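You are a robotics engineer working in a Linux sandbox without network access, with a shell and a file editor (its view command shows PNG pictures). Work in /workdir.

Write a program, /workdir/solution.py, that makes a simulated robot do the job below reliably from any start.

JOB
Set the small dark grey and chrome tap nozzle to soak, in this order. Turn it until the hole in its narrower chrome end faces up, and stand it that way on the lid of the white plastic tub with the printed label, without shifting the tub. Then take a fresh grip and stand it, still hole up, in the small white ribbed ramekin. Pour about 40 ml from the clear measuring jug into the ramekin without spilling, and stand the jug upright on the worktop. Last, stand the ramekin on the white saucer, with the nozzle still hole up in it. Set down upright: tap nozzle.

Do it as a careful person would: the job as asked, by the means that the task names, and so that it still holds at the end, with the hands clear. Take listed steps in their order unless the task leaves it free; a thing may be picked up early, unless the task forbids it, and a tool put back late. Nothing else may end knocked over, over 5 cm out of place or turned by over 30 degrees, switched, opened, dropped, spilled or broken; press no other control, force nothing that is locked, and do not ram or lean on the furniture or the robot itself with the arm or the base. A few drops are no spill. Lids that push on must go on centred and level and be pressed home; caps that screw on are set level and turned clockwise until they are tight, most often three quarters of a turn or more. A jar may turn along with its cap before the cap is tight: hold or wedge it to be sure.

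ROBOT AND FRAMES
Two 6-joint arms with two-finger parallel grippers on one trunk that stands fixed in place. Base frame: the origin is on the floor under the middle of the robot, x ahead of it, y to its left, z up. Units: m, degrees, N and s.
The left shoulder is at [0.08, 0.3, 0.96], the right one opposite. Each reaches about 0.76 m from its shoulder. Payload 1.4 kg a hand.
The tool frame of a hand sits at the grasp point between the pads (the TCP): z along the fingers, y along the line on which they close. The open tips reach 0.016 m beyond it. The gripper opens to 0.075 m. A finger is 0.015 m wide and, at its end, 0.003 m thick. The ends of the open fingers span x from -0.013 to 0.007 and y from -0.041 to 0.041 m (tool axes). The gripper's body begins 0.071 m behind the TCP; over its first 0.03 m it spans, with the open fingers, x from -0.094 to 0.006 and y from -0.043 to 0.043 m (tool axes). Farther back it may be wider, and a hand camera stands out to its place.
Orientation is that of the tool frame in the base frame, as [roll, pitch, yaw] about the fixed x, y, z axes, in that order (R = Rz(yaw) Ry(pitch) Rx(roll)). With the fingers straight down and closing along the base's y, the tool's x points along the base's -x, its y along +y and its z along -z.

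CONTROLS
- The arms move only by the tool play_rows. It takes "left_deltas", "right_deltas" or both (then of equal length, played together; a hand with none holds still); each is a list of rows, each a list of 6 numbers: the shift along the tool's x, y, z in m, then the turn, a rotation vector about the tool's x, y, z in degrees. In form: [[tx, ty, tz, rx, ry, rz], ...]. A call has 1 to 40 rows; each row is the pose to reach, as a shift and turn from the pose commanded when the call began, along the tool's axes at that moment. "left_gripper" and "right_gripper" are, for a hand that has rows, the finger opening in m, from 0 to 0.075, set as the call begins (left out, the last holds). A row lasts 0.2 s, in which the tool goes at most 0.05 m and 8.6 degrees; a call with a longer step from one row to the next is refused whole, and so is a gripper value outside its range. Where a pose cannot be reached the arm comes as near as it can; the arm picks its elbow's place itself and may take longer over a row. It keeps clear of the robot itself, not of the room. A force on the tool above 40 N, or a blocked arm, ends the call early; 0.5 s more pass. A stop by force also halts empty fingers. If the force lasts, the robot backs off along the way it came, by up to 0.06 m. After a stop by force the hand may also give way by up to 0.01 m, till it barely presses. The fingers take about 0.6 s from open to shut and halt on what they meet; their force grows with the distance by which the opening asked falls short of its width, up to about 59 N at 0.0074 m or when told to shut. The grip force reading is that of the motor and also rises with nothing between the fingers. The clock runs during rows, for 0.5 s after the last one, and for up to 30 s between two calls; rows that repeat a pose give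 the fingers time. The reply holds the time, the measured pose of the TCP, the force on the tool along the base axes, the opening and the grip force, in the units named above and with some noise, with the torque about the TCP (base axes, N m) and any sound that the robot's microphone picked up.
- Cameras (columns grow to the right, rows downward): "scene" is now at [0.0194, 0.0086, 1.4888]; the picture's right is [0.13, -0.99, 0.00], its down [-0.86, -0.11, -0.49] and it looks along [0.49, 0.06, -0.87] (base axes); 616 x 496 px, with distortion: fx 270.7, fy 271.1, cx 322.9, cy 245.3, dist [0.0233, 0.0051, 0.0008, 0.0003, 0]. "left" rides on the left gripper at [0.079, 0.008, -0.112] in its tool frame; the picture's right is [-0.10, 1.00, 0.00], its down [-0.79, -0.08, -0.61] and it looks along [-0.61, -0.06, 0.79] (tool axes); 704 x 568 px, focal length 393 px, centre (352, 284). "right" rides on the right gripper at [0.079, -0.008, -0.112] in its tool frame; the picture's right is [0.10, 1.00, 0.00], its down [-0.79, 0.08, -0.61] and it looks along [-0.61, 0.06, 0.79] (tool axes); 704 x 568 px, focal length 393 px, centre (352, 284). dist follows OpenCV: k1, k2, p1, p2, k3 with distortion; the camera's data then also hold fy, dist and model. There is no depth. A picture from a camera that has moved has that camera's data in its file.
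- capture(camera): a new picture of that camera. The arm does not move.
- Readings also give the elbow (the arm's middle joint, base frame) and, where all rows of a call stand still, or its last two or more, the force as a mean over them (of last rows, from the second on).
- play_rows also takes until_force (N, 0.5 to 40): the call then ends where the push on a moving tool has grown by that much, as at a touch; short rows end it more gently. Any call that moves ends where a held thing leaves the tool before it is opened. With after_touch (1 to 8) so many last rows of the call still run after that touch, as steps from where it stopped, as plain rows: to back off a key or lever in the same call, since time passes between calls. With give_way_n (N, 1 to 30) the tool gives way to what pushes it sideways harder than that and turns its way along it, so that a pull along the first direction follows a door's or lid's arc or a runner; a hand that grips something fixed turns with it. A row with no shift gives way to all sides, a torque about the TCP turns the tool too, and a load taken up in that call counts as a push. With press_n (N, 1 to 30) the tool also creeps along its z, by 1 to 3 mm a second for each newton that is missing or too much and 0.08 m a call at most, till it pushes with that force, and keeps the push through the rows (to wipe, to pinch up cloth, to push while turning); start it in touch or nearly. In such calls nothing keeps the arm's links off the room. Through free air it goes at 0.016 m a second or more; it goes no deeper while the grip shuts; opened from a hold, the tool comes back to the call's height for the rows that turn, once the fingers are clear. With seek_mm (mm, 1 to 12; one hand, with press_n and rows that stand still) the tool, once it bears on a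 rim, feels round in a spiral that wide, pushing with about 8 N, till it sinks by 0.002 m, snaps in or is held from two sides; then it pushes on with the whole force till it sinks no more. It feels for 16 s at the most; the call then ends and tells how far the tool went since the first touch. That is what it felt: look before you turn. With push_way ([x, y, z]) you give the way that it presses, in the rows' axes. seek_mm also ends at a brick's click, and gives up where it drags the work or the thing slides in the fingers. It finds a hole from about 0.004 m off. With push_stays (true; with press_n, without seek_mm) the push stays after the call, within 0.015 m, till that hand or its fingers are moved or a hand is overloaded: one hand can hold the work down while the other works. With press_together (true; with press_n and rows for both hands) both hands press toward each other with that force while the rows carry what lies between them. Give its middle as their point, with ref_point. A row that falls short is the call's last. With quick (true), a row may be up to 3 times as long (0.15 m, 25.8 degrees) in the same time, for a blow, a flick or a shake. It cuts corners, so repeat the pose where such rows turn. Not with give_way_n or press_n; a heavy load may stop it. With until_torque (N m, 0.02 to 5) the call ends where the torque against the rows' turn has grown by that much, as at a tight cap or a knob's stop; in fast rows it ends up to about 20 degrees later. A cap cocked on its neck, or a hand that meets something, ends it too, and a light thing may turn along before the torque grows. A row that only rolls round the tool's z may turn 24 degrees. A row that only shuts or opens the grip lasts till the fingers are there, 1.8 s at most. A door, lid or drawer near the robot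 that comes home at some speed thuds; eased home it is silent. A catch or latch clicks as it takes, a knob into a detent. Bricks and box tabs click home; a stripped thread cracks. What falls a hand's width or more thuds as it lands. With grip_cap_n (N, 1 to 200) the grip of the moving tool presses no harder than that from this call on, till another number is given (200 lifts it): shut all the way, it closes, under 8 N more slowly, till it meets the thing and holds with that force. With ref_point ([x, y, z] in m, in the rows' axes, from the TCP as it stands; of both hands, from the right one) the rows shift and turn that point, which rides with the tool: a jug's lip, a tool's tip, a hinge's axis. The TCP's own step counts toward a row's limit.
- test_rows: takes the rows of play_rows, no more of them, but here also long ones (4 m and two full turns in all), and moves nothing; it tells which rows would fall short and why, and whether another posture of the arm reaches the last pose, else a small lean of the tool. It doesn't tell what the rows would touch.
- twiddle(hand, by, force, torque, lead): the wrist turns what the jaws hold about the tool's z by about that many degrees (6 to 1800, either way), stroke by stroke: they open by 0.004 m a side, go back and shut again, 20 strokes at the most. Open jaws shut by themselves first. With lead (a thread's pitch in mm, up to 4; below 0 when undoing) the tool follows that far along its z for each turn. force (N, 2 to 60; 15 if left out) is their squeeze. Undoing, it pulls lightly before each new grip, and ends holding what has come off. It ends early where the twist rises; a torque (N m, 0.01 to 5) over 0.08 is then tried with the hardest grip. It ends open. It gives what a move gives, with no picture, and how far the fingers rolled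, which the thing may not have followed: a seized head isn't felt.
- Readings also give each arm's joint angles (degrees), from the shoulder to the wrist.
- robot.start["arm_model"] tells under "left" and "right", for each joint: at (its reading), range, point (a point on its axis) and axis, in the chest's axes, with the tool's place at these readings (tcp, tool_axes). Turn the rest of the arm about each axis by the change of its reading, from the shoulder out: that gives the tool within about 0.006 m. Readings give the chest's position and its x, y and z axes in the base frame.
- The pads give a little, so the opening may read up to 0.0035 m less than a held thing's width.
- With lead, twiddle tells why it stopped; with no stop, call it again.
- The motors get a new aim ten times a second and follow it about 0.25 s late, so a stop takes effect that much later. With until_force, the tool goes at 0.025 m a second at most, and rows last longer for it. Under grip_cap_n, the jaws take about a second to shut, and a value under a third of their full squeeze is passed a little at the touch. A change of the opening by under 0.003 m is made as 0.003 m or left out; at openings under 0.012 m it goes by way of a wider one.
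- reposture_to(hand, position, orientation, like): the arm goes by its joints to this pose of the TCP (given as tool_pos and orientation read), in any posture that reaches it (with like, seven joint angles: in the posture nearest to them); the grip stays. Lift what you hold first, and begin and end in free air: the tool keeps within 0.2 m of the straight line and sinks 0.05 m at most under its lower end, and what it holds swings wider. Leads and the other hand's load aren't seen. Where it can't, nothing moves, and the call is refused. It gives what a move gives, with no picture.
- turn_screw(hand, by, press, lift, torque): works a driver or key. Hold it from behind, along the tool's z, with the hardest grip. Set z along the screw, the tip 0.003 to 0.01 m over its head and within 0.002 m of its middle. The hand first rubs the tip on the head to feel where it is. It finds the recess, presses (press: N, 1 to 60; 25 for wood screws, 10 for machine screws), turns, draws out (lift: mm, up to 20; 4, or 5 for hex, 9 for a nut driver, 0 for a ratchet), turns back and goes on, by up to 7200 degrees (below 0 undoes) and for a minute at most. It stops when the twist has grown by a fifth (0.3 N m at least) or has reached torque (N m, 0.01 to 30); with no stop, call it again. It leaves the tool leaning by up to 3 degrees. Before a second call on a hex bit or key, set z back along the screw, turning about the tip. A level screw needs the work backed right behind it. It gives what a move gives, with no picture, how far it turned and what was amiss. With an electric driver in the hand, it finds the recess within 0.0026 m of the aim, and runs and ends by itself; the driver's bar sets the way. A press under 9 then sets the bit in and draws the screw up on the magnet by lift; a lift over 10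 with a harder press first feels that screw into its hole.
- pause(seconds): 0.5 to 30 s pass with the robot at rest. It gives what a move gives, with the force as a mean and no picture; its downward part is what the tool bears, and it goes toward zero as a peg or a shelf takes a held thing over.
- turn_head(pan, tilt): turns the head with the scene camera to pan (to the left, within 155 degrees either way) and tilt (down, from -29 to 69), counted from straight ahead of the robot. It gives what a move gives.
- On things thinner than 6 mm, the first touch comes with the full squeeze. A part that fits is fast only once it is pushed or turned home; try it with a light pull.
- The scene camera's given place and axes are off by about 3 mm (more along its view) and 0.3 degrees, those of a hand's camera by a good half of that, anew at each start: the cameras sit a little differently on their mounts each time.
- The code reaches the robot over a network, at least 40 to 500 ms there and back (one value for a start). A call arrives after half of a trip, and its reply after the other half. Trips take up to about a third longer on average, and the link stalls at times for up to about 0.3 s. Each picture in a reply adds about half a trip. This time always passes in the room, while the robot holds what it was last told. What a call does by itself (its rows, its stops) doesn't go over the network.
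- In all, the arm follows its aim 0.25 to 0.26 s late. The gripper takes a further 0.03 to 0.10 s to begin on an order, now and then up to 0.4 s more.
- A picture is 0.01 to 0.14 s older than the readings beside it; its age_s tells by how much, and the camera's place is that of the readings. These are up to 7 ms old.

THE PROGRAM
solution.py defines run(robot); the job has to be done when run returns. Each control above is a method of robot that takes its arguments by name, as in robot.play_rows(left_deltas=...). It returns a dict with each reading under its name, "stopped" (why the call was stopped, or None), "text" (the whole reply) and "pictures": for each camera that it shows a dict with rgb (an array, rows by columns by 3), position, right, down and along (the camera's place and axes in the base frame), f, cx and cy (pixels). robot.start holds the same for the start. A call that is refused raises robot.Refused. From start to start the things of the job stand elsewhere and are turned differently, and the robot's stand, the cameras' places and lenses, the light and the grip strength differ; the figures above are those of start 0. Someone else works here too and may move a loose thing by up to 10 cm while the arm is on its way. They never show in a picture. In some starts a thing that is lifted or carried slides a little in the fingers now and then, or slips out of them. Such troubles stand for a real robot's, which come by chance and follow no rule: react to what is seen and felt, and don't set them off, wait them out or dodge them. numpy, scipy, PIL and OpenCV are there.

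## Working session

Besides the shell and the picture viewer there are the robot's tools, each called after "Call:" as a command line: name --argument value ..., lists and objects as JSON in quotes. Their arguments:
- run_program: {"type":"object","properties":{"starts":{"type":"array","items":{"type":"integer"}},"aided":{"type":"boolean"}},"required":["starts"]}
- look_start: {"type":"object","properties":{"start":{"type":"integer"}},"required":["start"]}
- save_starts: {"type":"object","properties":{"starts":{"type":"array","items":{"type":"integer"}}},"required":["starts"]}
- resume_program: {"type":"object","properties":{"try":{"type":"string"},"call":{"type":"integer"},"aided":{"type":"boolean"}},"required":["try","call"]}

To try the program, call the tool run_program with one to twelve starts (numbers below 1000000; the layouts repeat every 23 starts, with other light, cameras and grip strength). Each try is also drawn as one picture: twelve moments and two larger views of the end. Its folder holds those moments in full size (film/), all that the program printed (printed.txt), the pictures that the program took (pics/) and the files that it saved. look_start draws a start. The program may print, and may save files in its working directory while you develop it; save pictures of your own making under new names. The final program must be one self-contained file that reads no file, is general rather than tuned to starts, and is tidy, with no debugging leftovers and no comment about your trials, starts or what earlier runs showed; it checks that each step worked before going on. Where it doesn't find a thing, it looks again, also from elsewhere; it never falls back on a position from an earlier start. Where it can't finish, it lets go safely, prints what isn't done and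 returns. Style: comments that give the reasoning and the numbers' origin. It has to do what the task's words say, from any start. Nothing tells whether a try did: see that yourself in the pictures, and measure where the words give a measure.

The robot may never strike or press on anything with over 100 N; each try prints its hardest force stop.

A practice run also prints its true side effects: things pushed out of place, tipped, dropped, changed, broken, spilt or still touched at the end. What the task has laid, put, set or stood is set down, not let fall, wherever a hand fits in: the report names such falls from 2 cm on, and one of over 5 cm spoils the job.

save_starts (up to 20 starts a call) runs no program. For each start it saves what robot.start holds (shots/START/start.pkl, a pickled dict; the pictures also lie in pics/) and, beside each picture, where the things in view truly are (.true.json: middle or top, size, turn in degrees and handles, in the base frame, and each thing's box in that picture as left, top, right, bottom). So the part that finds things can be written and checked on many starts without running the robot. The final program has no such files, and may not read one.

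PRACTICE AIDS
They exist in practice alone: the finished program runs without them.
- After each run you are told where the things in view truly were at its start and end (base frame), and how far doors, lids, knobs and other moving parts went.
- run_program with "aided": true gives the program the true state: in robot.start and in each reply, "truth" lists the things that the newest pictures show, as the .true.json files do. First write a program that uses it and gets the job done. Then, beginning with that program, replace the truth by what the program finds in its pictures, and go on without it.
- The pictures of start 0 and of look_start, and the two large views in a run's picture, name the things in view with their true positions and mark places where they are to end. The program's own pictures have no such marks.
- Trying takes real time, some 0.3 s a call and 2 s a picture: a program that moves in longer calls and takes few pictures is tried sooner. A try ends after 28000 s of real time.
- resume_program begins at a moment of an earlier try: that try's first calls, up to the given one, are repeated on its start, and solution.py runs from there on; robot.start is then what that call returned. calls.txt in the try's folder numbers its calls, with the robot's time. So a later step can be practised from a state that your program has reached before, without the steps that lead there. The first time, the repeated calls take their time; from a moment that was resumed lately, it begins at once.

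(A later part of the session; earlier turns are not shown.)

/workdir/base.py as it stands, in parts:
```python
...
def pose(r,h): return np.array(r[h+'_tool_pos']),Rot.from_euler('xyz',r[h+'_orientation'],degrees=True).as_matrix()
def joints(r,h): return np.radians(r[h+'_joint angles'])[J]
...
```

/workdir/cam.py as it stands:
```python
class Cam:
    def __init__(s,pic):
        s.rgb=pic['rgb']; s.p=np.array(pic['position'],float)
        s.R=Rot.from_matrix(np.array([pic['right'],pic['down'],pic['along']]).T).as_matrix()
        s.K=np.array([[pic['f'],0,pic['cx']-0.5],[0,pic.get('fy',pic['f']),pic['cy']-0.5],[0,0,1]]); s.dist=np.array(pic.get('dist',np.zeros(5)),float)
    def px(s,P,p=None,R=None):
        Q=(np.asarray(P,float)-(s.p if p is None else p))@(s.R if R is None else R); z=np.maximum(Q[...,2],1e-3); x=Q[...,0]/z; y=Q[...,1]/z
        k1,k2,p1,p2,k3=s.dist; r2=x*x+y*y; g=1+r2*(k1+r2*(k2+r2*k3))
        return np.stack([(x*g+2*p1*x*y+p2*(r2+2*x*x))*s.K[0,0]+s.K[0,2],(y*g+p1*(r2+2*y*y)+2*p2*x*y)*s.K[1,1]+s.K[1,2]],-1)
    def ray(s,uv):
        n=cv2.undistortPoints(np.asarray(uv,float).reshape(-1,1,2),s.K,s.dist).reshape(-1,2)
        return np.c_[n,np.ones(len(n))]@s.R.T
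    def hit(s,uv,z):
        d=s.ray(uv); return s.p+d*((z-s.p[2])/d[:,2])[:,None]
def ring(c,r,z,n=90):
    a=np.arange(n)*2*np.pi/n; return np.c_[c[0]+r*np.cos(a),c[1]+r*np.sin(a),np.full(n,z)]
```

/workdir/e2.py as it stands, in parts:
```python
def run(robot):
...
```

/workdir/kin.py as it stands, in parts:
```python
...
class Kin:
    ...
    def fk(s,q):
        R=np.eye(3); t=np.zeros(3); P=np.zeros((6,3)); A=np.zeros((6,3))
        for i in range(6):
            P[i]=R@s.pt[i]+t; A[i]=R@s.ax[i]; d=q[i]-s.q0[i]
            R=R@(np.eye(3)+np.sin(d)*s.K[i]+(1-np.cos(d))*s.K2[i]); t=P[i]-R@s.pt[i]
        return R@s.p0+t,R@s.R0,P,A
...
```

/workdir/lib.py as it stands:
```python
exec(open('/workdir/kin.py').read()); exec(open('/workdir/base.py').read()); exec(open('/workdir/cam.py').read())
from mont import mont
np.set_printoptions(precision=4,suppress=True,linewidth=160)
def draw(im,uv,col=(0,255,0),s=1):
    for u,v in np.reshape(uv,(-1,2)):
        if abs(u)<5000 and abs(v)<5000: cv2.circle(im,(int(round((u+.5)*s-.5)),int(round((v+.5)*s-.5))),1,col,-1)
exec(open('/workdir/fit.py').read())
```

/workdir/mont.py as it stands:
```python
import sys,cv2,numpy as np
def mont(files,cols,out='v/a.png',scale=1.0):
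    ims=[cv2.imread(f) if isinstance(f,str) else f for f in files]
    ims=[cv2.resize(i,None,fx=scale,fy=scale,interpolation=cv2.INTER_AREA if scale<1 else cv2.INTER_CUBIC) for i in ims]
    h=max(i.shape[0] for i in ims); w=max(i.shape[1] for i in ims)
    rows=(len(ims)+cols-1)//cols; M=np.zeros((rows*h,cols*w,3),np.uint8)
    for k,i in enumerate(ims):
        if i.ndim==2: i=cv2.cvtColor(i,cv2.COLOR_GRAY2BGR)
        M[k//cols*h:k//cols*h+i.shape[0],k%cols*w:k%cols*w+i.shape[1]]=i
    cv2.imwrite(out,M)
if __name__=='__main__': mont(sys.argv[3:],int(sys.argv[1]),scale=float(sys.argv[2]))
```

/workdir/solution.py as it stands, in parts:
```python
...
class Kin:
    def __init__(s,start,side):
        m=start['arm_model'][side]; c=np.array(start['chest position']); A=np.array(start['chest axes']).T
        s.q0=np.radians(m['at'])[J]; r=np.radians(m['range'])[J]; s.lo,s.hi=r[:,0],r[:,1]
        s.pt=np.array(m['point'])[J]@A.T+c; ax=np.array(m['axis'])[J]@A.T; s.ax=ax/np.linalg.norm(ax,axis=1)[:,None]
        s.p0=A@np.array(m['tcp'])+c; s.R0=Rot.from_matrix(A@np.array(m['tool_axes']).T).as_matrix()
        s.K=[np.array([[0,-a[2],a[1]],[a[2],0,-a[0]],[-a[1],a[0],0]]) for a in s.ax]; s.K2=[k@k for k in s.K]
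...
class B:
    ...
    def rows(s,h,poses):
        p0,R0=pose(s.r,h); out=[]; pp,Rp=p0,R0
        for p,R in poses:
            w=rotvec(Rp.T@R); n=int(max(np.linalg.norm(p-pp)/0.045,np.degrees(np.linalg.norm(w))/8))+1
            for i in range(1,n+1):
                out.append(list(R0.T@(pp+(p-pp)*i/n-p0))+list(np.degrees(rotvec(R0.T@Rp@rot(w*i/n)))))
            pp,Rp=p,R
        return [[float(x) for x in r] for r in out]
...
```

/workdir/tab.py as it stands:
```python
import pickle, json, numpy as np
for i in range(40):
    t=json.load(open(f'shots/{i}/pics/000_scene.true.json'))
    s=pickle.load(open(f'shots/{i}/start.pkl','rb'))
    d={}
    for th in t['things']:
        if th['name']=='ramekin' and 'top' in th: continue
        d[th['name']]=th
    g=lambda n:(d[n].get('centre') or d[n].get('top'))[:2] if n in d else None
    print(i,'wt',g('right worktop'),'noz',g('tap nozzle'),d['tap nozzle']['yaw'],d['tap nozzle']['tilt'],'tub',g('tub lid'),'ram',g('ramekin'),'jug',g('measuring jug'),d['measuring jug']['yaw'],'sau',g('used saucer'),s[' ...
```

```bash
cd /workdir
python3 -c "
from lib import *
ims=[]
for st in (0,1,7):
    L=pickle.load(open(f'runs/005_start{st}/log.pkl','rb'))
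    for tag,r in L:
        if tag=='park' and r['pictures']: ims.append(list(r['pictures'].values())[0]['rgb'][...,::-1])
mont(ims,3,scale=0.6)
L=pickle.load(open('runs/005_start0/log.pkl','rb')); k={h:Kin(pickle.load(open('shots/0/start.pkl','rb')),h) for h in('left','right')}
for h in k:
    print(np.round(np.std([k[h].fk(joints(r,h))[0]-pose(r,h)[0] for t,r in L],0)*1e3,2)); 
    for a in k[h].fk(np.radians([0,0,90,0,90,0])): print(a.ravel())
"; sed -i "s/for model in .*/for model in ('off+cam+base',):/" t3.py; python3 t3.py
```

```text
[0.14 0.23 0.22]
[0.5654 0.3001 1.24  ]
[-0.     -0.      1.     -0.0001  1.      0.     -1.     -0.0001 -0.    ]
[0.0601 0.3    0.9191 0.0801 0.3    0.96   0.0801 0.3    1.224  0.3251 0.3    1.284  0.399  0.3    1.3235 0.4344 0.3    1.2841]
[ 0.      0.     -1.     -0.0001  1.      0.     -0.0001  1.     -0.     -0.0001  1.      0.      0.     -0.      1.     -1.     -0.      0.0001]
[0.22 0.23 0.28]
[ 0.5654 -0.3     1.2399]
[ 0.     -0.0001  1.      0.      1.      0.0001 -1.      0.      0.    ]
[ 0.0601 -0.3     0.9191  0.0801 -0.3     0.96    0.0801 -0.2999  1.224   0.3252 -0.2999  1.284   0.3992 -0.3     1.3235  0.4345 -0.3     1.284 ]
[ 0.      0.      1.     -0.0001  1.      0.     -0.0001  1.     -0.     -0.0001  1.     -0.      0.      0.     -1.      1.      0.0001  0.    ]
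off+cam+base
0 r [0.4 0.6 0.4] [0.09 0.08 0.16] [-0.5  0.5  0.1 -0.5 -1.4 -1. ] [ 0.2  0.6 -1.5 -1.1 -0.1 -0.1 -1.4 -0.3 -0.9 -0.7 -1.8 -0. ]
0 l [0.6 0.7 0.7] [0.07 0.1  0.13] [ 0.2  0.3 -1.4 -2.4  0.1  1.2] [ 1.  -0.9 -1.4  0.5  0.1  0.  -8.   0.8 -2.4  1.9 -1.4 -0. ]
1 r [0.4 0.9 0.5] [0.11 0.08 0.12] [-0.2  0.1  0.1  3.4 -0.1 -1.1] [-0.7 -0.3  2.6 -0.4  0.3 -0.   4.6 -0.3  0.5 -0.8  0.6 -0. ]
1 l [0.5 0.9 0.4] [0.08 0.06 0.17] [-0.4  0.2  0.1  0.9 -0.5  0.1] [-0.7  0.2 -0.1 -0.3  0.1 -0.   1.3  0.6 -0.4  1.1  0.   0. ]
7 r [0.4 0.8 0.3] [0.13 0.08 0.12] [-0.1 -0.   0.4  0.3  0.2  1.6] [-0.2  0.2  1.1 -0.1  0.6  0.1  0.8 -0.3 -0.6 -0.2 -0.4 -0. ]
7 l [0.6 0.9 0.3] [0.07 0.07 0.11] [-0.2  0.1  0.5  0.  -0.2 -2.5] [-0.6 -0.5  0.1 -0.1 -0.3  0.2 -0.3 -0.7  0.2  1.4 -1.3  0. ]
```

View /workdir/v/a.png

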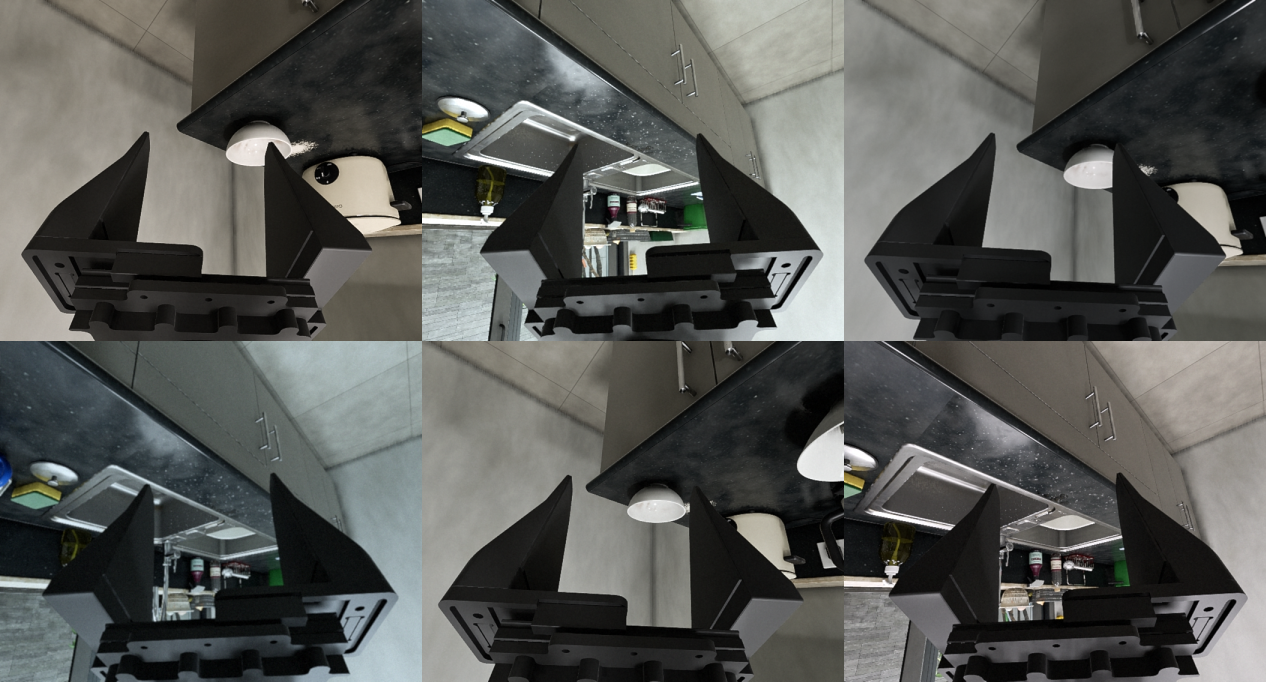

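```bash
cd /workdir; mkdir -p src; cat > src/p1_geom.py <<'E'
import itertools

import cv2
import numpy as np
from scipy.spatial.transform import Rotation

# ---------------------------------------------------------------- geometry
# Lengths are in m and angles in radians, in the base frame unless said otherwise.
# A pose is a 4 x 4 matrix, and most helpers take whole stacks of them.

DEG = np.pi / 180
X, Y, Z = np.eye(3)


def unit(v):
    return v / np.maximum(np.linalg.norm(v, axis=-1, keepdims=True), 1e-12)


def level(azimuth):
    """The level unit vector with that azimuth."""
    return np.stack([np.cos(azimuth), np.sin(azimuth), np.zeros_like(azimuth)], -1)


def azimuth_of(v):
    return np.arctan2(v[..., 1], v[..., 0])


def wrap(angle):
    return (angle + np.pi) % (2 * np.pi) - np.pi


def angle_between(a, b):
    return np.arccos(np.clip((unit(a) * unit(b)).sum(-1), -1, 1))


def shift(v):
    v = np.asarray(v, float)
    pose = np.zeros(v.shape[:-1] + (4, 4)) + np.eye(4)
    pose[..., :3, 3] = v
    return pose


def turn(rotvec, about=None):
    """The turn by a rotation vector, about the origin or about a given point."""
    rotvec = np.asarray(rotvec, float)
    pose = shift(0 * rotvec)
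    matrices = Rotation.from_rotvec(rotvec.reshape(-1, 3)).as_matrix()
    pose[..., :3, :3] = matrices.reshape(rotvec.shape + (3,))
    return pose if about is None else shift(about) @ pose @ shift(-np.asarray(about))


def spin(axis, angle, about=None):
    return turn(np.asarray(angle, float)[..., None] * axis, about)


def rotvec_of(pose):
    rotvec = Rotation.from_matrix(pose[..., :3, :3].reshape(-1, 3, 3)).as_rotvec()
    return rotvec.reshape(pose.shape[:-2] + (3,))


def origin(pose):
    return pose[..., :3, 3]


def inverse(pose):
    back = shift(0 * origin(pose))
    back[..., :3, :3] = np.swapaxes(pose[..., :3, :3], -1, -2)
    return back @ shift(-origin(pose))


def carry(pose, points):
    """Points (n x 3) given in the frame of the pose, as seen from outside it."""
    return np.asarray(points) @ np.swapaxes(pose[..., :3, :3], -1, -2) + pose[..., None, :3, 3]


def nudge(pose, six):
    """The pose shifted by six[:3] and turned about its own origin by six[3:]."""
    return shift(six[..., :3]) @ turn(six[..., 3:], origin(pose)) @ pose


def difference(pose, other):
    """The six numbers that nudge `other` onto `pose`."""
    return np.concatenate([origin(pose) - origin(other), rotvec_of(pose @ inverse(other))], -1)


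def blend(start, end, count):
    """Poses along the straight way from start to end, both included; the way is the last stack axis."""
    six = difference(end, start)[..., None, :] * np.linspace(0, 1, count)[:, None]
    return nudge(start[..., None, :, :], six)


def grid(*axes):
    """All combinations of the given values, one flat array for each."""
    return [a.ravel() for a in np.meshgrid(*axes, indexing="ij")]


def pointing(azimuth, pitch, roll=0.0):
    """The tool's orientation: pitch 0 is straight down; at roll 0 the camera is on the low side."""
    return spin(Z, azimuth) @ spin(Y, np.pi - np.asarray(pitch)) @ spin(Z, roll)


# ---------------------------------------------------------------- kinematics
# Sizes as robot.start["arm_model"] gives them with the arm stretched out ahead.
# The left arm is the mirror image of the right one, so a sign tells them apart.

SIDE = {"left": 1.0, "right": -1.0}
JOINTS = [0, 1, 3, 4, 5, 6]  # the third of the seven readings is a dummy
LOWEST = np.array([-148, -88, 2, -88, 2, -118]) * DEG
HIGHEST = np.array([173, 118, 175, 88, 178, 118]) * DEG
SHOULDER_OFFSET, UPPER_ARM, WRIST_LINK = 0.02, 0.264, 0.074
FOREARM = np.array([0.245, 0.0, 0.06])
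WRIST_TO_TCP = np.array([0.044, 0.0, 0.1663])  # tool axes


def arm_base(hand):
    return np.array([0.06, 0.3 * SIDE[hand], 0.96])


def forward(hand, q):
    """The tool's pose, and the places of the elbow and the two wrist joints."""
    sign = -SIDE[hand]
    q = np.moveaxis(q, -1, 0)
    elbow = (shift(arm_base(hand)) @ spin(Z, sign * q[0]) @ shift(SHOULDER_OFFSET * X)
             @ spin(Y, q[1]) @ shift(UPPER_ARM * Z))
    forearm_end = elbow @ spin(Y, q[2] - np.pi / 2) @ shift(FOREARM)
    wrist = forearm_end @ spin(Y, q[3]) @ shift(WRIST_LINK * X)
    tool = (wrist @ spin(Z, sign * (np.pi / 2 - q[4])) @ spin(X, sign * q[5])
            @ spin(Y, np.pi / 2) @ shift(WRIST_TO_TCP))
    return tool, np.stack([origin(elbow), origin(forearm_end), origin(wrist)], -2)


def backward(hand, tool):
    """Joint angles with the elbow up, and how much farther the arm could stretch (below 0: too far)."""
    sign = -SIDE[hand]
    wrist = origin(tool @ shift(-WRIST_TO_TCP)) - arm_base(hand)
    heading = azimuth_of(wrist)
    local = spin(Z, -heading) @ tool
    fingers = local[..., :3, 2]
    pitch = np.arctan2(-fingers[..., 2], fingers[..., 0])
    pitch = np.where(pitch < -np.pi / 2, pitch + 2 * np.pi, pitch)
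    yaw = np.arcsin(np.clip(fingers[..., 1], -1, 1))
    rest = spin(Z, -yaw) @ spin(Y, -pitch) @ local
    roll = np.arctan2(rest[..., 2, 1], rest[..., 1, 1])
    ahead = np.hypot(wrist[..., 0], wrist[..., 1]) - SHOULDER_OFFSET - WRIST_LINK * np.cos(pitch)
    above = wrist[..., 2] + WRIST_LINK * np.sin(pitch)
    span, forearm = np.hypot(ahead, above), np.linalg.norm(FOREARM)
    cosine = (span ** 2 - UPPER_ARM ** 2 - forearm ** 2) / (2 * UPPER_ARM * forearm)
    bend = np.arccos(np.clip(cosine, -1, 1))
    shoulder = (np.arctan2(ahead, above)
                - np.arctan2(forearm * np.sin(bend), UPPER_ARM + forearm * np.cos(bend)))
    elbow = bend + np.arctan2(FOREARM[2], FOREARM[0])
    q = [sign * heading, shoulder, elbow, pitch - shoulder - elbow + np.pi / 2,
         np.pi / 2 - sign * yaw, sign * roll]
    return np.stack(q, -1), UPPER_ARM + forearm - span


E
cat > e3.py <<'E'
import pickle
def run(robot):
    log=[]; S={'r':robot.start}; T=robot.start
    def keep(r,tag): S['r']={**S['r'],**r}; log.append((tag,S['r']))
    keep(robot.start,'start')
    def jq(h): return np.array(S['r'][h+'_joint angles'])[JOINTS]*DEG
    def go(tg,tag='mv',**kw):
        n=int(max(np.abs(q-jq(h)).max() for h,q in tg.items())/(4*DEG))+1; rows={}
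        for h,q in tg.items():
            P=forward(h,np.linspace(jq(h),q,n+1))[0]; D=inverse(P[0])@P[1:]
            rows[h+'_deltas']=np.c_[origin(D),rotvec_of(D)/DEG].tolist()
        keep(robot.play_rows(**rows,**kw),tag)
    def cap(c,tag): keep(robot.capture(camera=c),tag)
    tg={}
    for h in SIDE:
        q=jq(h)
        while origin(forward(h,q)[0])[2]<1.1: q[1]-=.02
        tg[h]=q
    go(tg)
    park=np.array([-85,-10,85,70,90,0])*DEG
    go({h:park for h in SIDE}); keep(robot.turn_head(pan=0,tilt=52),'head'); cap('scene','scene')
    for h in SIDE: cap(h,'fing')
    jug=np.array([t for t in T['truth'] if t['name']=='measuring jug'][0]['centre'])
    if abs(jug[0]-.507)<.002 or abs(jug[0]-.458)<.001:
        for g in (0.04,0.0,0.075):
            keep(robot.play_rows(left_deltas=[[0]*6]*4,right_deltas=[[0]*6]*4,left_gripper=g,right_gripper=g),'grip')
            if g<.07:
                for h in SIDE: cap(h,'fing')
    ram=np.array([t for t in T['truth'] if t['name']=='ramekin' and 'centre' in t][0]['centre'])
    def view(tgt,az,pitch,d,tag):
        for pit in range(pitch,70,3):
            R=pointing(az,pit*DEG); P=shift(tgt)@R@shift(-np.array([.079,0,-.112])-d*np.array([-.28,0,.96])); q,sl=backward('left',P)
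            if sl>0 and (q>LOWEST+.05).all() and (q<HIGHEST-.05).all(): go({'left':q}); cap('left',tag); return
        print('no view',tag)
    a0=azimuth_of(jug-arm_base('left'))
    go({'left':np.array([0,-10,85,70,90,0])*DEG})
    view(ram+[.04,0,0],azimuth_of(ram-arm_base('left'))+10*DEG,24,.4,'cal')
    view(jug,a0-40*DEG,24,.36,'jugA'); view(jug,a0,24,.36,'jugB'); view(jug,a0+40*DEG,24,.36,'jugC')
    pickle.dump(log,open('log.pkl','wb'))
E
python3 -c "
exec(open('src/p1_geom.py').read())
import pickle
L=pickle.load(open('runs/005_start0/log.pkl','rb'))
for h in SIDE:
    q=np.array([r[h+'_joint angles'] for t,r in L])[:,JOINTS]*DEG; P=forward(h,q)[0]
    d=origin(P)-np.array([r[h+'_tool_pos'] for t,r in L]); print(d.mean(0),d.std(0), np.abs(backward(h,P)[0]-q).max())
    M=[]
    for t,r in L:
        if h in r['pictures']:
            p=r['pictures'][h]; C=shift(p['position']); C[:3,:3]=np.array([p['right'],p['down'],p['along']]).T; M.append(inverse(forward(h,np.array(r[h+'_joint angles'])[JOINTS]*DEG)[0])@C)
    print(np.mean(M,0).round(4))
print(forward('left',np.array([-85,-10,85,70,90,0])*DEG)[0].round(2))
"; cat src/p1_geom.py e3.py > solution.py
```

```text
[-7.61013318e-07  2.30014100e-05  2.85193204e-05] [0.0001407  0.00022607 0.00022199] 1.9984014443252818e-15
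[[-9.730e-02 -7.872e-01 -6.089e-01  7.880e-02]
 [ 9.953e-01 -7.680e-02 -5.970e-02  7.800e-03]
 [ 2.000e-04 -6.119e-01  7.909e-01 -1.117e-01]
 [ 0.000e+00  0.000e+00  0.000e+00  1.000e+00]]
[-3.34429095e-05  1.55462072e-06 -2.07522171e-06] [0.00021493 0.00023336 0.000277  ] 5.995204332975845e-15
[[ 9.800e-02 -7.868e-01 -6.094e-01  7.890e-02]
 [ 9.952e-01  7.760e-02  5.990e-02 -7.600e-03]
 [ 2.000e-04 -6.123e-01  7.906e-01 -1.126e-01]
 [ 0.000e+00  0.000e+00  0.000e+00  1.000e+00]]
[[-0.07 -1.    0.05  0.09]
 [-0.82  0.09  0.57  0.6 ]
 [-0.57  0.   -0.82  1.12]
 [ 0.    0.    0.    1.  ]]
```

Call:
run_program --starts '[0,1,2,4,6,8,9,10]' --aided true

```text
start 0: the program ran to its end; ended at 43 s after 22 calls; force stops 0; side effects: none; picture: runs/006_start0/film.png
truly, at the start (base frame, m): tap nozzle middle [0.555, -0.302, 0.876], turned 159.0 degrees; tub lid middle [0.483, -0.085, 0.936], turned 131.0 degrees; ramekin top [0.42, 0.084, 0.858], turned -98.0 degrees; measuring jug middle [0.507, 0.323, 0.922], turned -115.0 degrees; ramekin middle [0.42, 0.084, 0.873], turned -98.0 degrees; right worktop top [0.72, -0.15, 0.85], turned -90.0 degrees; used saucer top [0.662, -0.02, 0.856], turned -91.0 degrees; noodle bowl middle [0.55, -0.3, 0.892], turned -90.0 degrees; scouring paste tub middle [0.483, -0.085, 0.896], turned 131.0 degrees; top drawer middle [0.674, 0.25, 0.734], slid to 0.0 (shut 0.0, open 0.575); teaspoon middle [0.685, 0.205, 0.857], turned -68.0 degrees; tumbler middle [0.715, 0.325, 0.896], turned -90.0 degrees; mug middle [0.695, 0.42, 0.897], turned 145.0 degrees; left food cupboard door middle [0.429, -0.251, 0.486], turned to 0.0 degrees (shut 0.0, open 108.0)
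truly, at the end (base frame, m): tap nozzle middle [0.555, -0.302, 0.876], turned 159.0 degrees; tub lid middle [0.483, -0.085, 0.936], turned 131.0 degrees; ramekin top [0.42, 0.084, 0.858], turned -98.0 degrees; measuring jug middle [0.507, 0.323, 0.922], turned -115.0 degrees; ramekin middle [0.42, 0.084, 0.873], turned -98.0 degrees; right worktop top [0.72, -0.15, 0.85], turned -90.0 degrees; used saucer top [0.662, -0.02, 0.856], turned -91.0 degrees; scouring paste tub middle [0.483, -0.085, 0.896], turned 131.0 degrees; teaspoon middle [0.685, 0.205, 0.857], turned -68.0 degrees; tumbler middle [0.715, 0.325, 0.896], turned -90.0 degrees; saucer middle [0.662, -0.02, 0.86], turned -91.0 degrees; mug middle [0.695, 0.42, 0.897], turned 145.0 degrees
truly, parts that move: top drawer slides from 0 (shut) to 575 (open) mm: 0 at the start, 0 to 0 on the way, 0 at the end; left food cupboard door turns from 0 (shut) to 108 (open) degrees: 0 at the start, 0 to 0 on the way, 0 at the end

start 1: the program ran to its end; ended at 46 s after 22 calls; force stops 0; side effects: none; picture: runs/006_start1/film.png
truly, at the start (base frame, m): tap nozzle middle [0.555, -0.302, 0.876], turned 159.0 degrees; tub lid middle [0.541, -0.116, 0.936], turned -11.0 degrees; ramekin top [0.525, 0.018, 0.858], turned 83.0 degrees; measuring jug middle [0.458, 0.299, 0.922], turned -83.0 degrees; ramekin middle [0.525, 0.018, 0.873], turned 83.0 degrees; right worktop top [0.72, -0.15, 0.85], turned -90.0 degrees; used saucer top [0.68, 0.0, 0.856], turned -90.0 degrees; noodle bowl middle [0.55, -0.3, 0.892], turned -90.0 degrees; scouring paste tub middle [0.541, -0.116, 0.896], turned -11.0 degrees; teaspoon middle [0.685, 0.205, 0.857], turned -68.0 degrees;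 top drawer middle [0.674, 0.25, 0.734], slid to 0.0 (shut 0.0, open 0.575); left food cupboard door middle [0.429, -0.251, 0.486], turned to 0.0 degrees (shut 0.0, open 108.0); tumbler middle [0.715, 0.325, 0.896], turned -90.0 degrees; mug middle [0.695, 0.42, 0.897], turned 145.0 degrees
truly, at the end (base frame, m): tap nozzle middle [0.555, -0.302, 0.876], turned 159.0 degrees; tub lid middle [0.541, -0.116, 0.936], turned -11.0 degrees; ramekin top [0.525, 0.018, 0.858], turned 83.0 degrees; measuring jug middle [0.458, 0.299, 0.922], turned -83.0 degrees; ramekin middle [0.525, 0.018, 0.873], turned 83.0 degrees; right worktop top [0.72, -0.15, 0.85], turned -90.0 degrees; used saucer top [0.68, 0.0, 0.856], turned -90.0 degrees; scouring paste tub middle [0.541, -0.116, 0.896], turned -11.0 degrees; teaspoon middle [0.685, 0.205, 0.857], turned -68.0 degrees
truly, parts that move: top drawer slides from 0 (shut) to 575 (open) mm: 0 at the start, 0 to 0 on the way, 0 at the end; left food cupboard door turns from 0 (shut) to 108 (open) degrees: 0 at the start, 0 to 0 on the way, 0 at the end

start 2: the program ran to its end; ended at 31 s after 15 calls; force stops 0; side effects: none; picture: runs/006_start2/film.png
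truly, at the start (base frame, m): tap nozzle middle [0.555, -0.352, 0.876], turned 159.0 degrees; tub lid middle [0.474, -0.095, 0.936], turned 50.0 degrees; ramekin top [0.455, 0.087, 0.858], turned 124.0 degrees; measuring jug middle [0.478, 0.292, 0.922], turned 36.0 degrees; ramekin middle [0.455, 0.087, 0.873], turned 124.0 degrees; right worktop top [0.72, -0.2, 0.85], turned -90.0 degrees; used saucer top [0.716, -0.154, 0.856], turned -6.0 degrees; noodle bowl middle [0.55, -0.35, 0.892], turned -90.0 degrees; scouring paste tub middle [0.474, -0.095, 0.896], turned 50.0 degrees; mug middle [0.695, 0.37, 0.897], turned 145.0 degrees; tumbler middle [0.715, 0.275, 0.896], turned -90.0 degrees; top drawer middle [0.674, 0.2, 0.734], slid to 0.0 (shut 0.0, open 0.575); left food cupboard door middle [0.429, -0.301, 0.486], turned to 0.0 degrees (shut 0.0, open 108.0); teaspoon middle [0.685, 0.155, 0.857], turned -68.0 degrees; sink plug middle [0.688, 0.483, 0.865], turned -90.0 degrees; saucer middle [0.716, -0.154, 0.86], turned -6.0 degrees
truly, at the end (base frame, m): tap nozzle middle [0.555, -0.352, 0.876], turned 159.0 degrees; tub lid middle [0.474, -0.095, 0.936], turned 50.0 degrees; ramekin top [0.455, 0.087, 0.858], turned 124.0 degrees; measuring jug middle [0.478, 0.292, 0.922], turned 36.0 degrees; ramekin middle [0.455, 0.087, 0.873], turned 124.0 degrees; right worktop top [0.72, -0.2, 0.85], turned -90.0 degrees; used saucer top [0.716, -0.154, 0.856], turned -6.0 degrees; scouring paste tub middle [0.474, -0.095, 0.896], turned 50.0 degrees; teaspoon middle [0.685, 0.155, 0.857], turned -68.0 degrees; tumbler middle [0.715, 0.275, 0.896], turned -90.0 degrees; mug middle [0.695, 0.37, 0.897], turned 145.0 degrees
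truly, parts that move: top drawer slides from 0 (shut) to 575 (open) mm: 0 at the start, 0 to 0 on the way, 0 at the end; left food cupboard door turns from 0 (shut) to 108 (open) degrees: 0 at the start, 0 to 0 on the way, 0 at the end

start 4: the program ran to its end; ended at 33 s after 15 calls; force stops 0; side effects: none; picture: runs/006_start4/film.png
truly, at the start (base frame, m): tap nozzle middle [0.555, -0.302, 0.876], turned 159.0 degrees; tub lid middle [0.443, -0.069, 0.936], turned -71.0 degrees; ramekin top [0.549, 0.118, 0.858], turned 86.0 degrees; measuring jug middle [0.474, 0.292, 0.922], turned -33.0 degrees; ramekin middle [0.549, 0.118, 0.873], turned 86.0 degrees; right worktop top [0.72, -0.15, 0.85], turned -90.0 degrees; used saucer top [0.655, -0.065, 0.856], turned 111.0 degrees; noodle bowl middle [0.55, -0.3, 0.892], turned -90.0 degrees; scouring paste tub middle [0.443, -0.069, 0.896], turned -71.0 degrees; teaspoon middle [0.685, 0.205, 0.857], turned -68.0 degrees; top drawer middle [0.674, 0.25, 0.734], slid to 0.0 (shut 0.0, open 0.575); left food cupboard door middle [0.429, -0.251, 0.486], turned to 0.0 degrees (shut 0.0, open 108.0); saucer middle [0.655, -0.065, 0.86], turned 111.0 degrees; tumbler middle [0.715, 0.325, 0.896], turned -90.0 degrees; mug middle [0.695, 0.42, 0.897], turned 145.0 degrees
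truly, at the end (base frame, m): tap nozzle middle [0.555, -0.302, 0.876], turned 159.0 degrees; tub lid middle [0.443, -0.069, 0.936], turned -71.0 degrees; ramekin top [0.549, 0.118, 0.858], turned 86.0 degrees; measuring jug middle [0.474, 0.292, 0.922], turned -33.0 degrees; ramekin middle [0.549, 0.118, 0.873], turned 86.0 degrees; right worktop top [0.72, -0.15, 0.85], turned -90.0 degrees; used saucer top [0.655, -0.065, 0.856], turned 111.0 degrees; scouring paste tub middle [0.443, -0.069, 0.896], turned -71.0 degrees; teaspoon middle [0.685, 0.205, 0.857], turned -68.0 degrees
truly, parts that move: top drawer slides from 0 (shut) to 575 (open) mm: 0 at the start, 0 to 0 on the way, 0 at the end; left food cupboard door turns from 0 (shut) to 108 (open) degrees: 0 at the start, 0 to 0 on the way, 0 at the end

start 6: the program ran to its end; ended at 35 s after 15 calls; force stops 0; side effects: none; picture: runs/006_start6/film.png
truly, at the start (base frame, m): tap nozzle middle [0.555, -0.302, 0.876], turned 159.0 degrees; tub lid middle [0.453, -0.133, 0.936], turned -89.0 degrees; ramekin top [0.456, 0.061, 0.858], turned 51.0 degrees; measuring jug middle [0.48, 0.291, 0.922], turned 107.0 degrees; ramekin middle [0.456, 0.061, 0.873], turned 51.0 degrees; right worktop top [0.72, -0.15, 0.85], turned -90.0 degrees; used saucer top [0.66, -0.096, 0.856], turned 7.0 degrees; scouring paste tub middle [0.453, -0.133, 0.896], turned -89.0 degrees; noodle bowl middle [0.55, -0.3, 0.892], turned -90.0 degrees; top drawer middle [0.674, 0.25, 0.734], slid to 0.0 (shut 0.0, open 0.575); teaspoon middle [0.685, 0.205, 0.857], turned -68.0 degrees; saucer middle [0.66, -0.096, 0.86], turned 7.0 degrees; tumbler middle [0.715, 0.325, 0.896], turned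 -90.0 degrees; mug middle [0.695, 0.42, 0.897], turned 145.0 degrees; left food cupboard door middle [0.429, -0.251, 0.486], turned to 0.0 degrees (shut 0.0, open 108.0); sink plug middle [0.688, 0.533, 0.865], turned -90.0 degrees
truly, at the end (base frame, m): tap nozzle middle [0.555, -0.302, 0.876], turned 159.0 degrees; tub lid middle [0.453, -0.133, 0.936], turned -89.0 degrees; ramekin top [0.456, 0.061, 0.858], turned 51.0 degrees; measuring jug middle [0.48, 0.291, 0.922], turned 107.0 degrees; ramekin middle [0.456, 0.061, 0.873], turned 51.0 degrees; right worktop top [0.72, -0.15, 0.85], turned -90.0 degrees; used saucer top [0.66, -0.096, 0.856], turned 7.0 degrees; scouring paste tub middle [0.453, -0.133, 0.896], turned -89.0 degrees; teaspoon middle [0.685, 0.205, 0.857], turned -68.0 degrees; tumbler middle [0.715, 0.325, 0.896], turned -90.0 degrees
truly, parts that move: top drawer slides from 0 (shut) to 575 (open) mm: 0 at the start, 0 to 0 on the way, 0 at the end; left food cupboard door turns from 0 (shut) to 108 (open) degrees: 0 at the start, 0 to 0 on the way, 0 at the end

start 8: the program ran to its end; ended at 22 s after 11 calls; force stops 0; side effects: none; picture: runs/006_start8/film.png
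truly, at the start (base frame, m): tap nozzle middle [0.505, -0.352, 0.876], turned 159.0 degrees; tub lid middle [0.432, -0.135, 0.936], turned -167.0 degrees; ramekin top [0.434, -0.01, 0.858], turned 18.0 degrees; measuring jug middle [0.441, 0.333, 0.922], turned 58.0 degrees; ramekin middle [0.434, -0.01, 0.873], turned 18.0 degrees; right worktop top [0.67, -0.2, 0.85], turned -90.0 degrees; used saucer top [0.606, -0.025, 0.856], turned -176.0 degrees; teaspoon middle [0.635, 0.155, 0.857], turned -68.0 degrees; tumbler middle [0.665, 0.275, 0.896], turned -90.0 degrees; noodle bowl middle [0.5, -0.35, 0.892], turned -90.0 degrees; top drawer middle [0.624, 0.2, 0.734], slid to 0.0 (shut 0.0, open 0.575); scouring paste tub middle [0.432, -0.135, 0.896], turned -167.0 degrees; mug middle [0.645, 0.37, 0.897], turned 145.0 degrees; saucer middle [0.606, -0.025, 0.86], turned -176.0 degrees; second drawer middle [0.624, 0.2, 0.6], slid to 0.0 (shut 0.0, open 0.575); draining tray middle [0.878, 0.21, 0.856], turned -90.0 degrees
truly, at the end (base frame, m): tap nozzle middle [0.505, -0.352, 0.876], turned 159.0 degrees; tub lid middle [0.432, -0.135, 0.936], turned -167.0 degrees; ramekin top [0.434, -0.01, 0.858], turned 18.0 degrees; measuring jug middle [0.441, 0.333, 0.922], turned 58.0 degrees; ramekin middle [0.434, -0.01, 0.873], turned 18.0 degrees; right worktop top [0.67, -0.2, 0.85], turned -90.0 degrees; used saucer top [0.606, -0.025, 0.856], turned -176.0 degrees; mug middle [0.645, 0.37, 0.897], turned 145.0 degrees; tumbler middle [0.665, 0.275, 0.896], turned -90.0 degrees; sink plug middle [0.638, 0.483, 0.865], turned -90.0 degrees
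truly, parts that move: top drawer slides from 0 (shut) to 575 (open) mm: 0 at the start, 0 to 0 on the way, 0 at the end; second drawer slides from 0 (shut) to 575 (open) mm: 0 at the start, 0 to 0 on the way, 0 at the end
no view jugA
no view jugC

start 9: the program ran to its end; ended at 21 s after 11 calls; force stops 0; side effects: none; picture: runs/006_start9/film.png
truly, at the start (base frame, m): tap nozzle middle [0.505, -0.302, 0.876], turned 159.0 degrees; tub lid middle [0.468, -0.109, 0.936], turned -10.0 degrees; ramekin top [0.478, 0.028, 0.858], turned 28.0 degrees; measuring jug middle [0.408, 0.275, 0.922], turned -126.0 degrees; ramekin middle [0.478, 0.028, 0.873], turned 28.0 degrees; right worktop top [0.67, -0.15, 0.85], turned -90.0 degrees; used saucer top [0.63, 0.0, 0.856], turned -90.0 degrees; tumbler middle [0.665, 0.325, 0.896], turned -90.0 degrees; teaspoon middle [0.635, 0.205, 0.857], turned -68.0 degrees; noodle bowl middle [0.5, -0.3, 0.892], turned -90.0 degrees; mug middle [0.645, 0.42, 0.897], turned 145.0 degrees; top drawer middle [0.624, 0.25, 0.734], slid to 0.0 (shut 0.0, open 0.575); scouring paste tub middle [0.468, -0.109, 0.896], turned -10.0 degrees; sink plug middle [0.638, 0.533, 0.865], turned -90.0 degrees; second drawer middle [0.624, 0.25, 0.6], slid to 0.0 (shut 0.0, open 0.575); saucer middle [0.63, 0.0, 0.86], turned -90.0 degrees
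truly, at the end (base frame, m): tap nozzle middle [0.505, -0.302, 0.876], turned 159.0 degrees; tub lid middle [0.468, -0.109, 0.936], turned -10.0 degrees; ramekin top [0.478, 0.028, 0.858], turned 28.0 degrees; measuring jug middle [0.408, 0.275, 0.922], turned -126.0 degrees; ramekin middle [0.478, 0.028, 0.873], turned 28.0 degrees; right worktop top [0.67, -0.15, 0.85], turned -90.0 degrees; used saucer top [0.63, 0.0, 0.856], turned -90.0 degrees
truly, parts that move: top drawer slides from 0 (shut) to 575 (open) mm: 0 at the start, 0 to 0 on the way, 0 at the end; second drawer slides from 0 (shut) to 575 (open) mm: 0 at the start, 0 to 0 on the way, 0 at the end
no view jugA
no view jugC

start 10: the program ran to its end; ended at 33 s after 15 calls; force stops 0; side effects: none; picture: runs/006_start10/film.png
truly, at the start (base frame, m): tap nozzle middle [0.555, -0.302, 0.876], turned 159.0 degrees; tub lid middle [0.424, -0.049, 0.936], turned -8.0 degrees; ramekin top [0.428, 0.068, 0.858], turned 98.0 degrees; measuring jug middle [0.486, 0.221, 0.922], turned -157.0 degrees; ramekin middle [0.428, 0.068, 0.873], turned 98.0 degrees; right worktop top [0.72, -0.15, 0.85], turned -90.0 degrees; used saucer top [0.661, -0.03, 0.856], turned -95.0 degrees; noodle bowl middle [0.55, -0.3, 0.892], turned -90.0 degrees; scouring paste tub middle [0.424, -0.049, 0.896], turned -8.0 degrees; top drawer middle [0.674, 0.25, 0.734], slid to 0.0 (shut 0.0, open 0.575); teaspoon middle [0.685, 0.205, 0.857], turned -68.0 degrees; tumbler middle [0.715, 0.325, 0.896], turned -90.0 degrees; mug middle [0.695, 0.42, 0.897], turned 145.0 degrees; left food cupboard door middle [0.429, -0.251, 0.486], turned to 0.0 degrees (shut 0.0, open 108.0); saucer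 middle [0.661, -0.03, 0.86], turned -95.0 degrees; sink plug middle [0.688, 0.533, 0.865], turned -90.0 degrees
truly, at the end (base frame, m): tap nozzle middle [0.555, -0.302, 0.876], turned 159.0 degrees; tub lid middle [0.424, -0.049, 0.936], turned -8.0 degrees; ramekin top [0.428, 0.068, 0.858], turned 98.0 degrees; measuring jug middle [0.486, 0.221, 0.922], turned -157.0 degrees; ramekin middle [0.428, 0.068, 0.873], turned 98.0 degrees; right worktop top [0.72, -0.15, 0.85], turned -90.0 degrees; used saucer top [0.661, -0.03, 0.856], turned -95.0 degrees; scouring paste tub middle [0.424, -0.049, 0.896], turned -8.0 degrees; teaspoon middle [0.685, 0.205, 0.857], turned -68.0 degrees; saucer middle [0.661, -0.03, 0.86], turned -95.0 degrees
truly, parts that move: top drawer slides from 0 (shut) to 575 (open) mm: 0 at the start, 0 to 0 on the way, 0 at the end; left food cupboard door turns from 0 (shut) to 108 (open) degrees: 0 at the start, 0 to 0 on the way, 0 at the end
```

```bash
cd /workdir; python3 -c "
import pickle,cv2,numpy as np
from mont import mont
ims=[]
for st in (0,2,4,6,8,10):
    L=pickle.load(open(f'runs/006_start{st}/log.pkl','rb'))
    for tag,r in L:
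        if tag=='jugB': ims.append(cv2.resize(r['pictures']['left']['rgb'][:290,200:500][::-1,::-1,::-1],None,fx=2,fy=2,interpolation=cv2.INTER_CUBIC))
mont(ims,3)
L=pickle.load(open(f'runs/006_start0/log.pkl','rb'))
ims=[(255*(r['pictures']['right']['rgb'][170:480,:,::-1]/255.)**.6).astype(np.uint8) for t,r in L if t=='fing' and 'right' in r['pictures']]
mont(ims,2,out='v/b.png')
"
```

```text
(no output)
```

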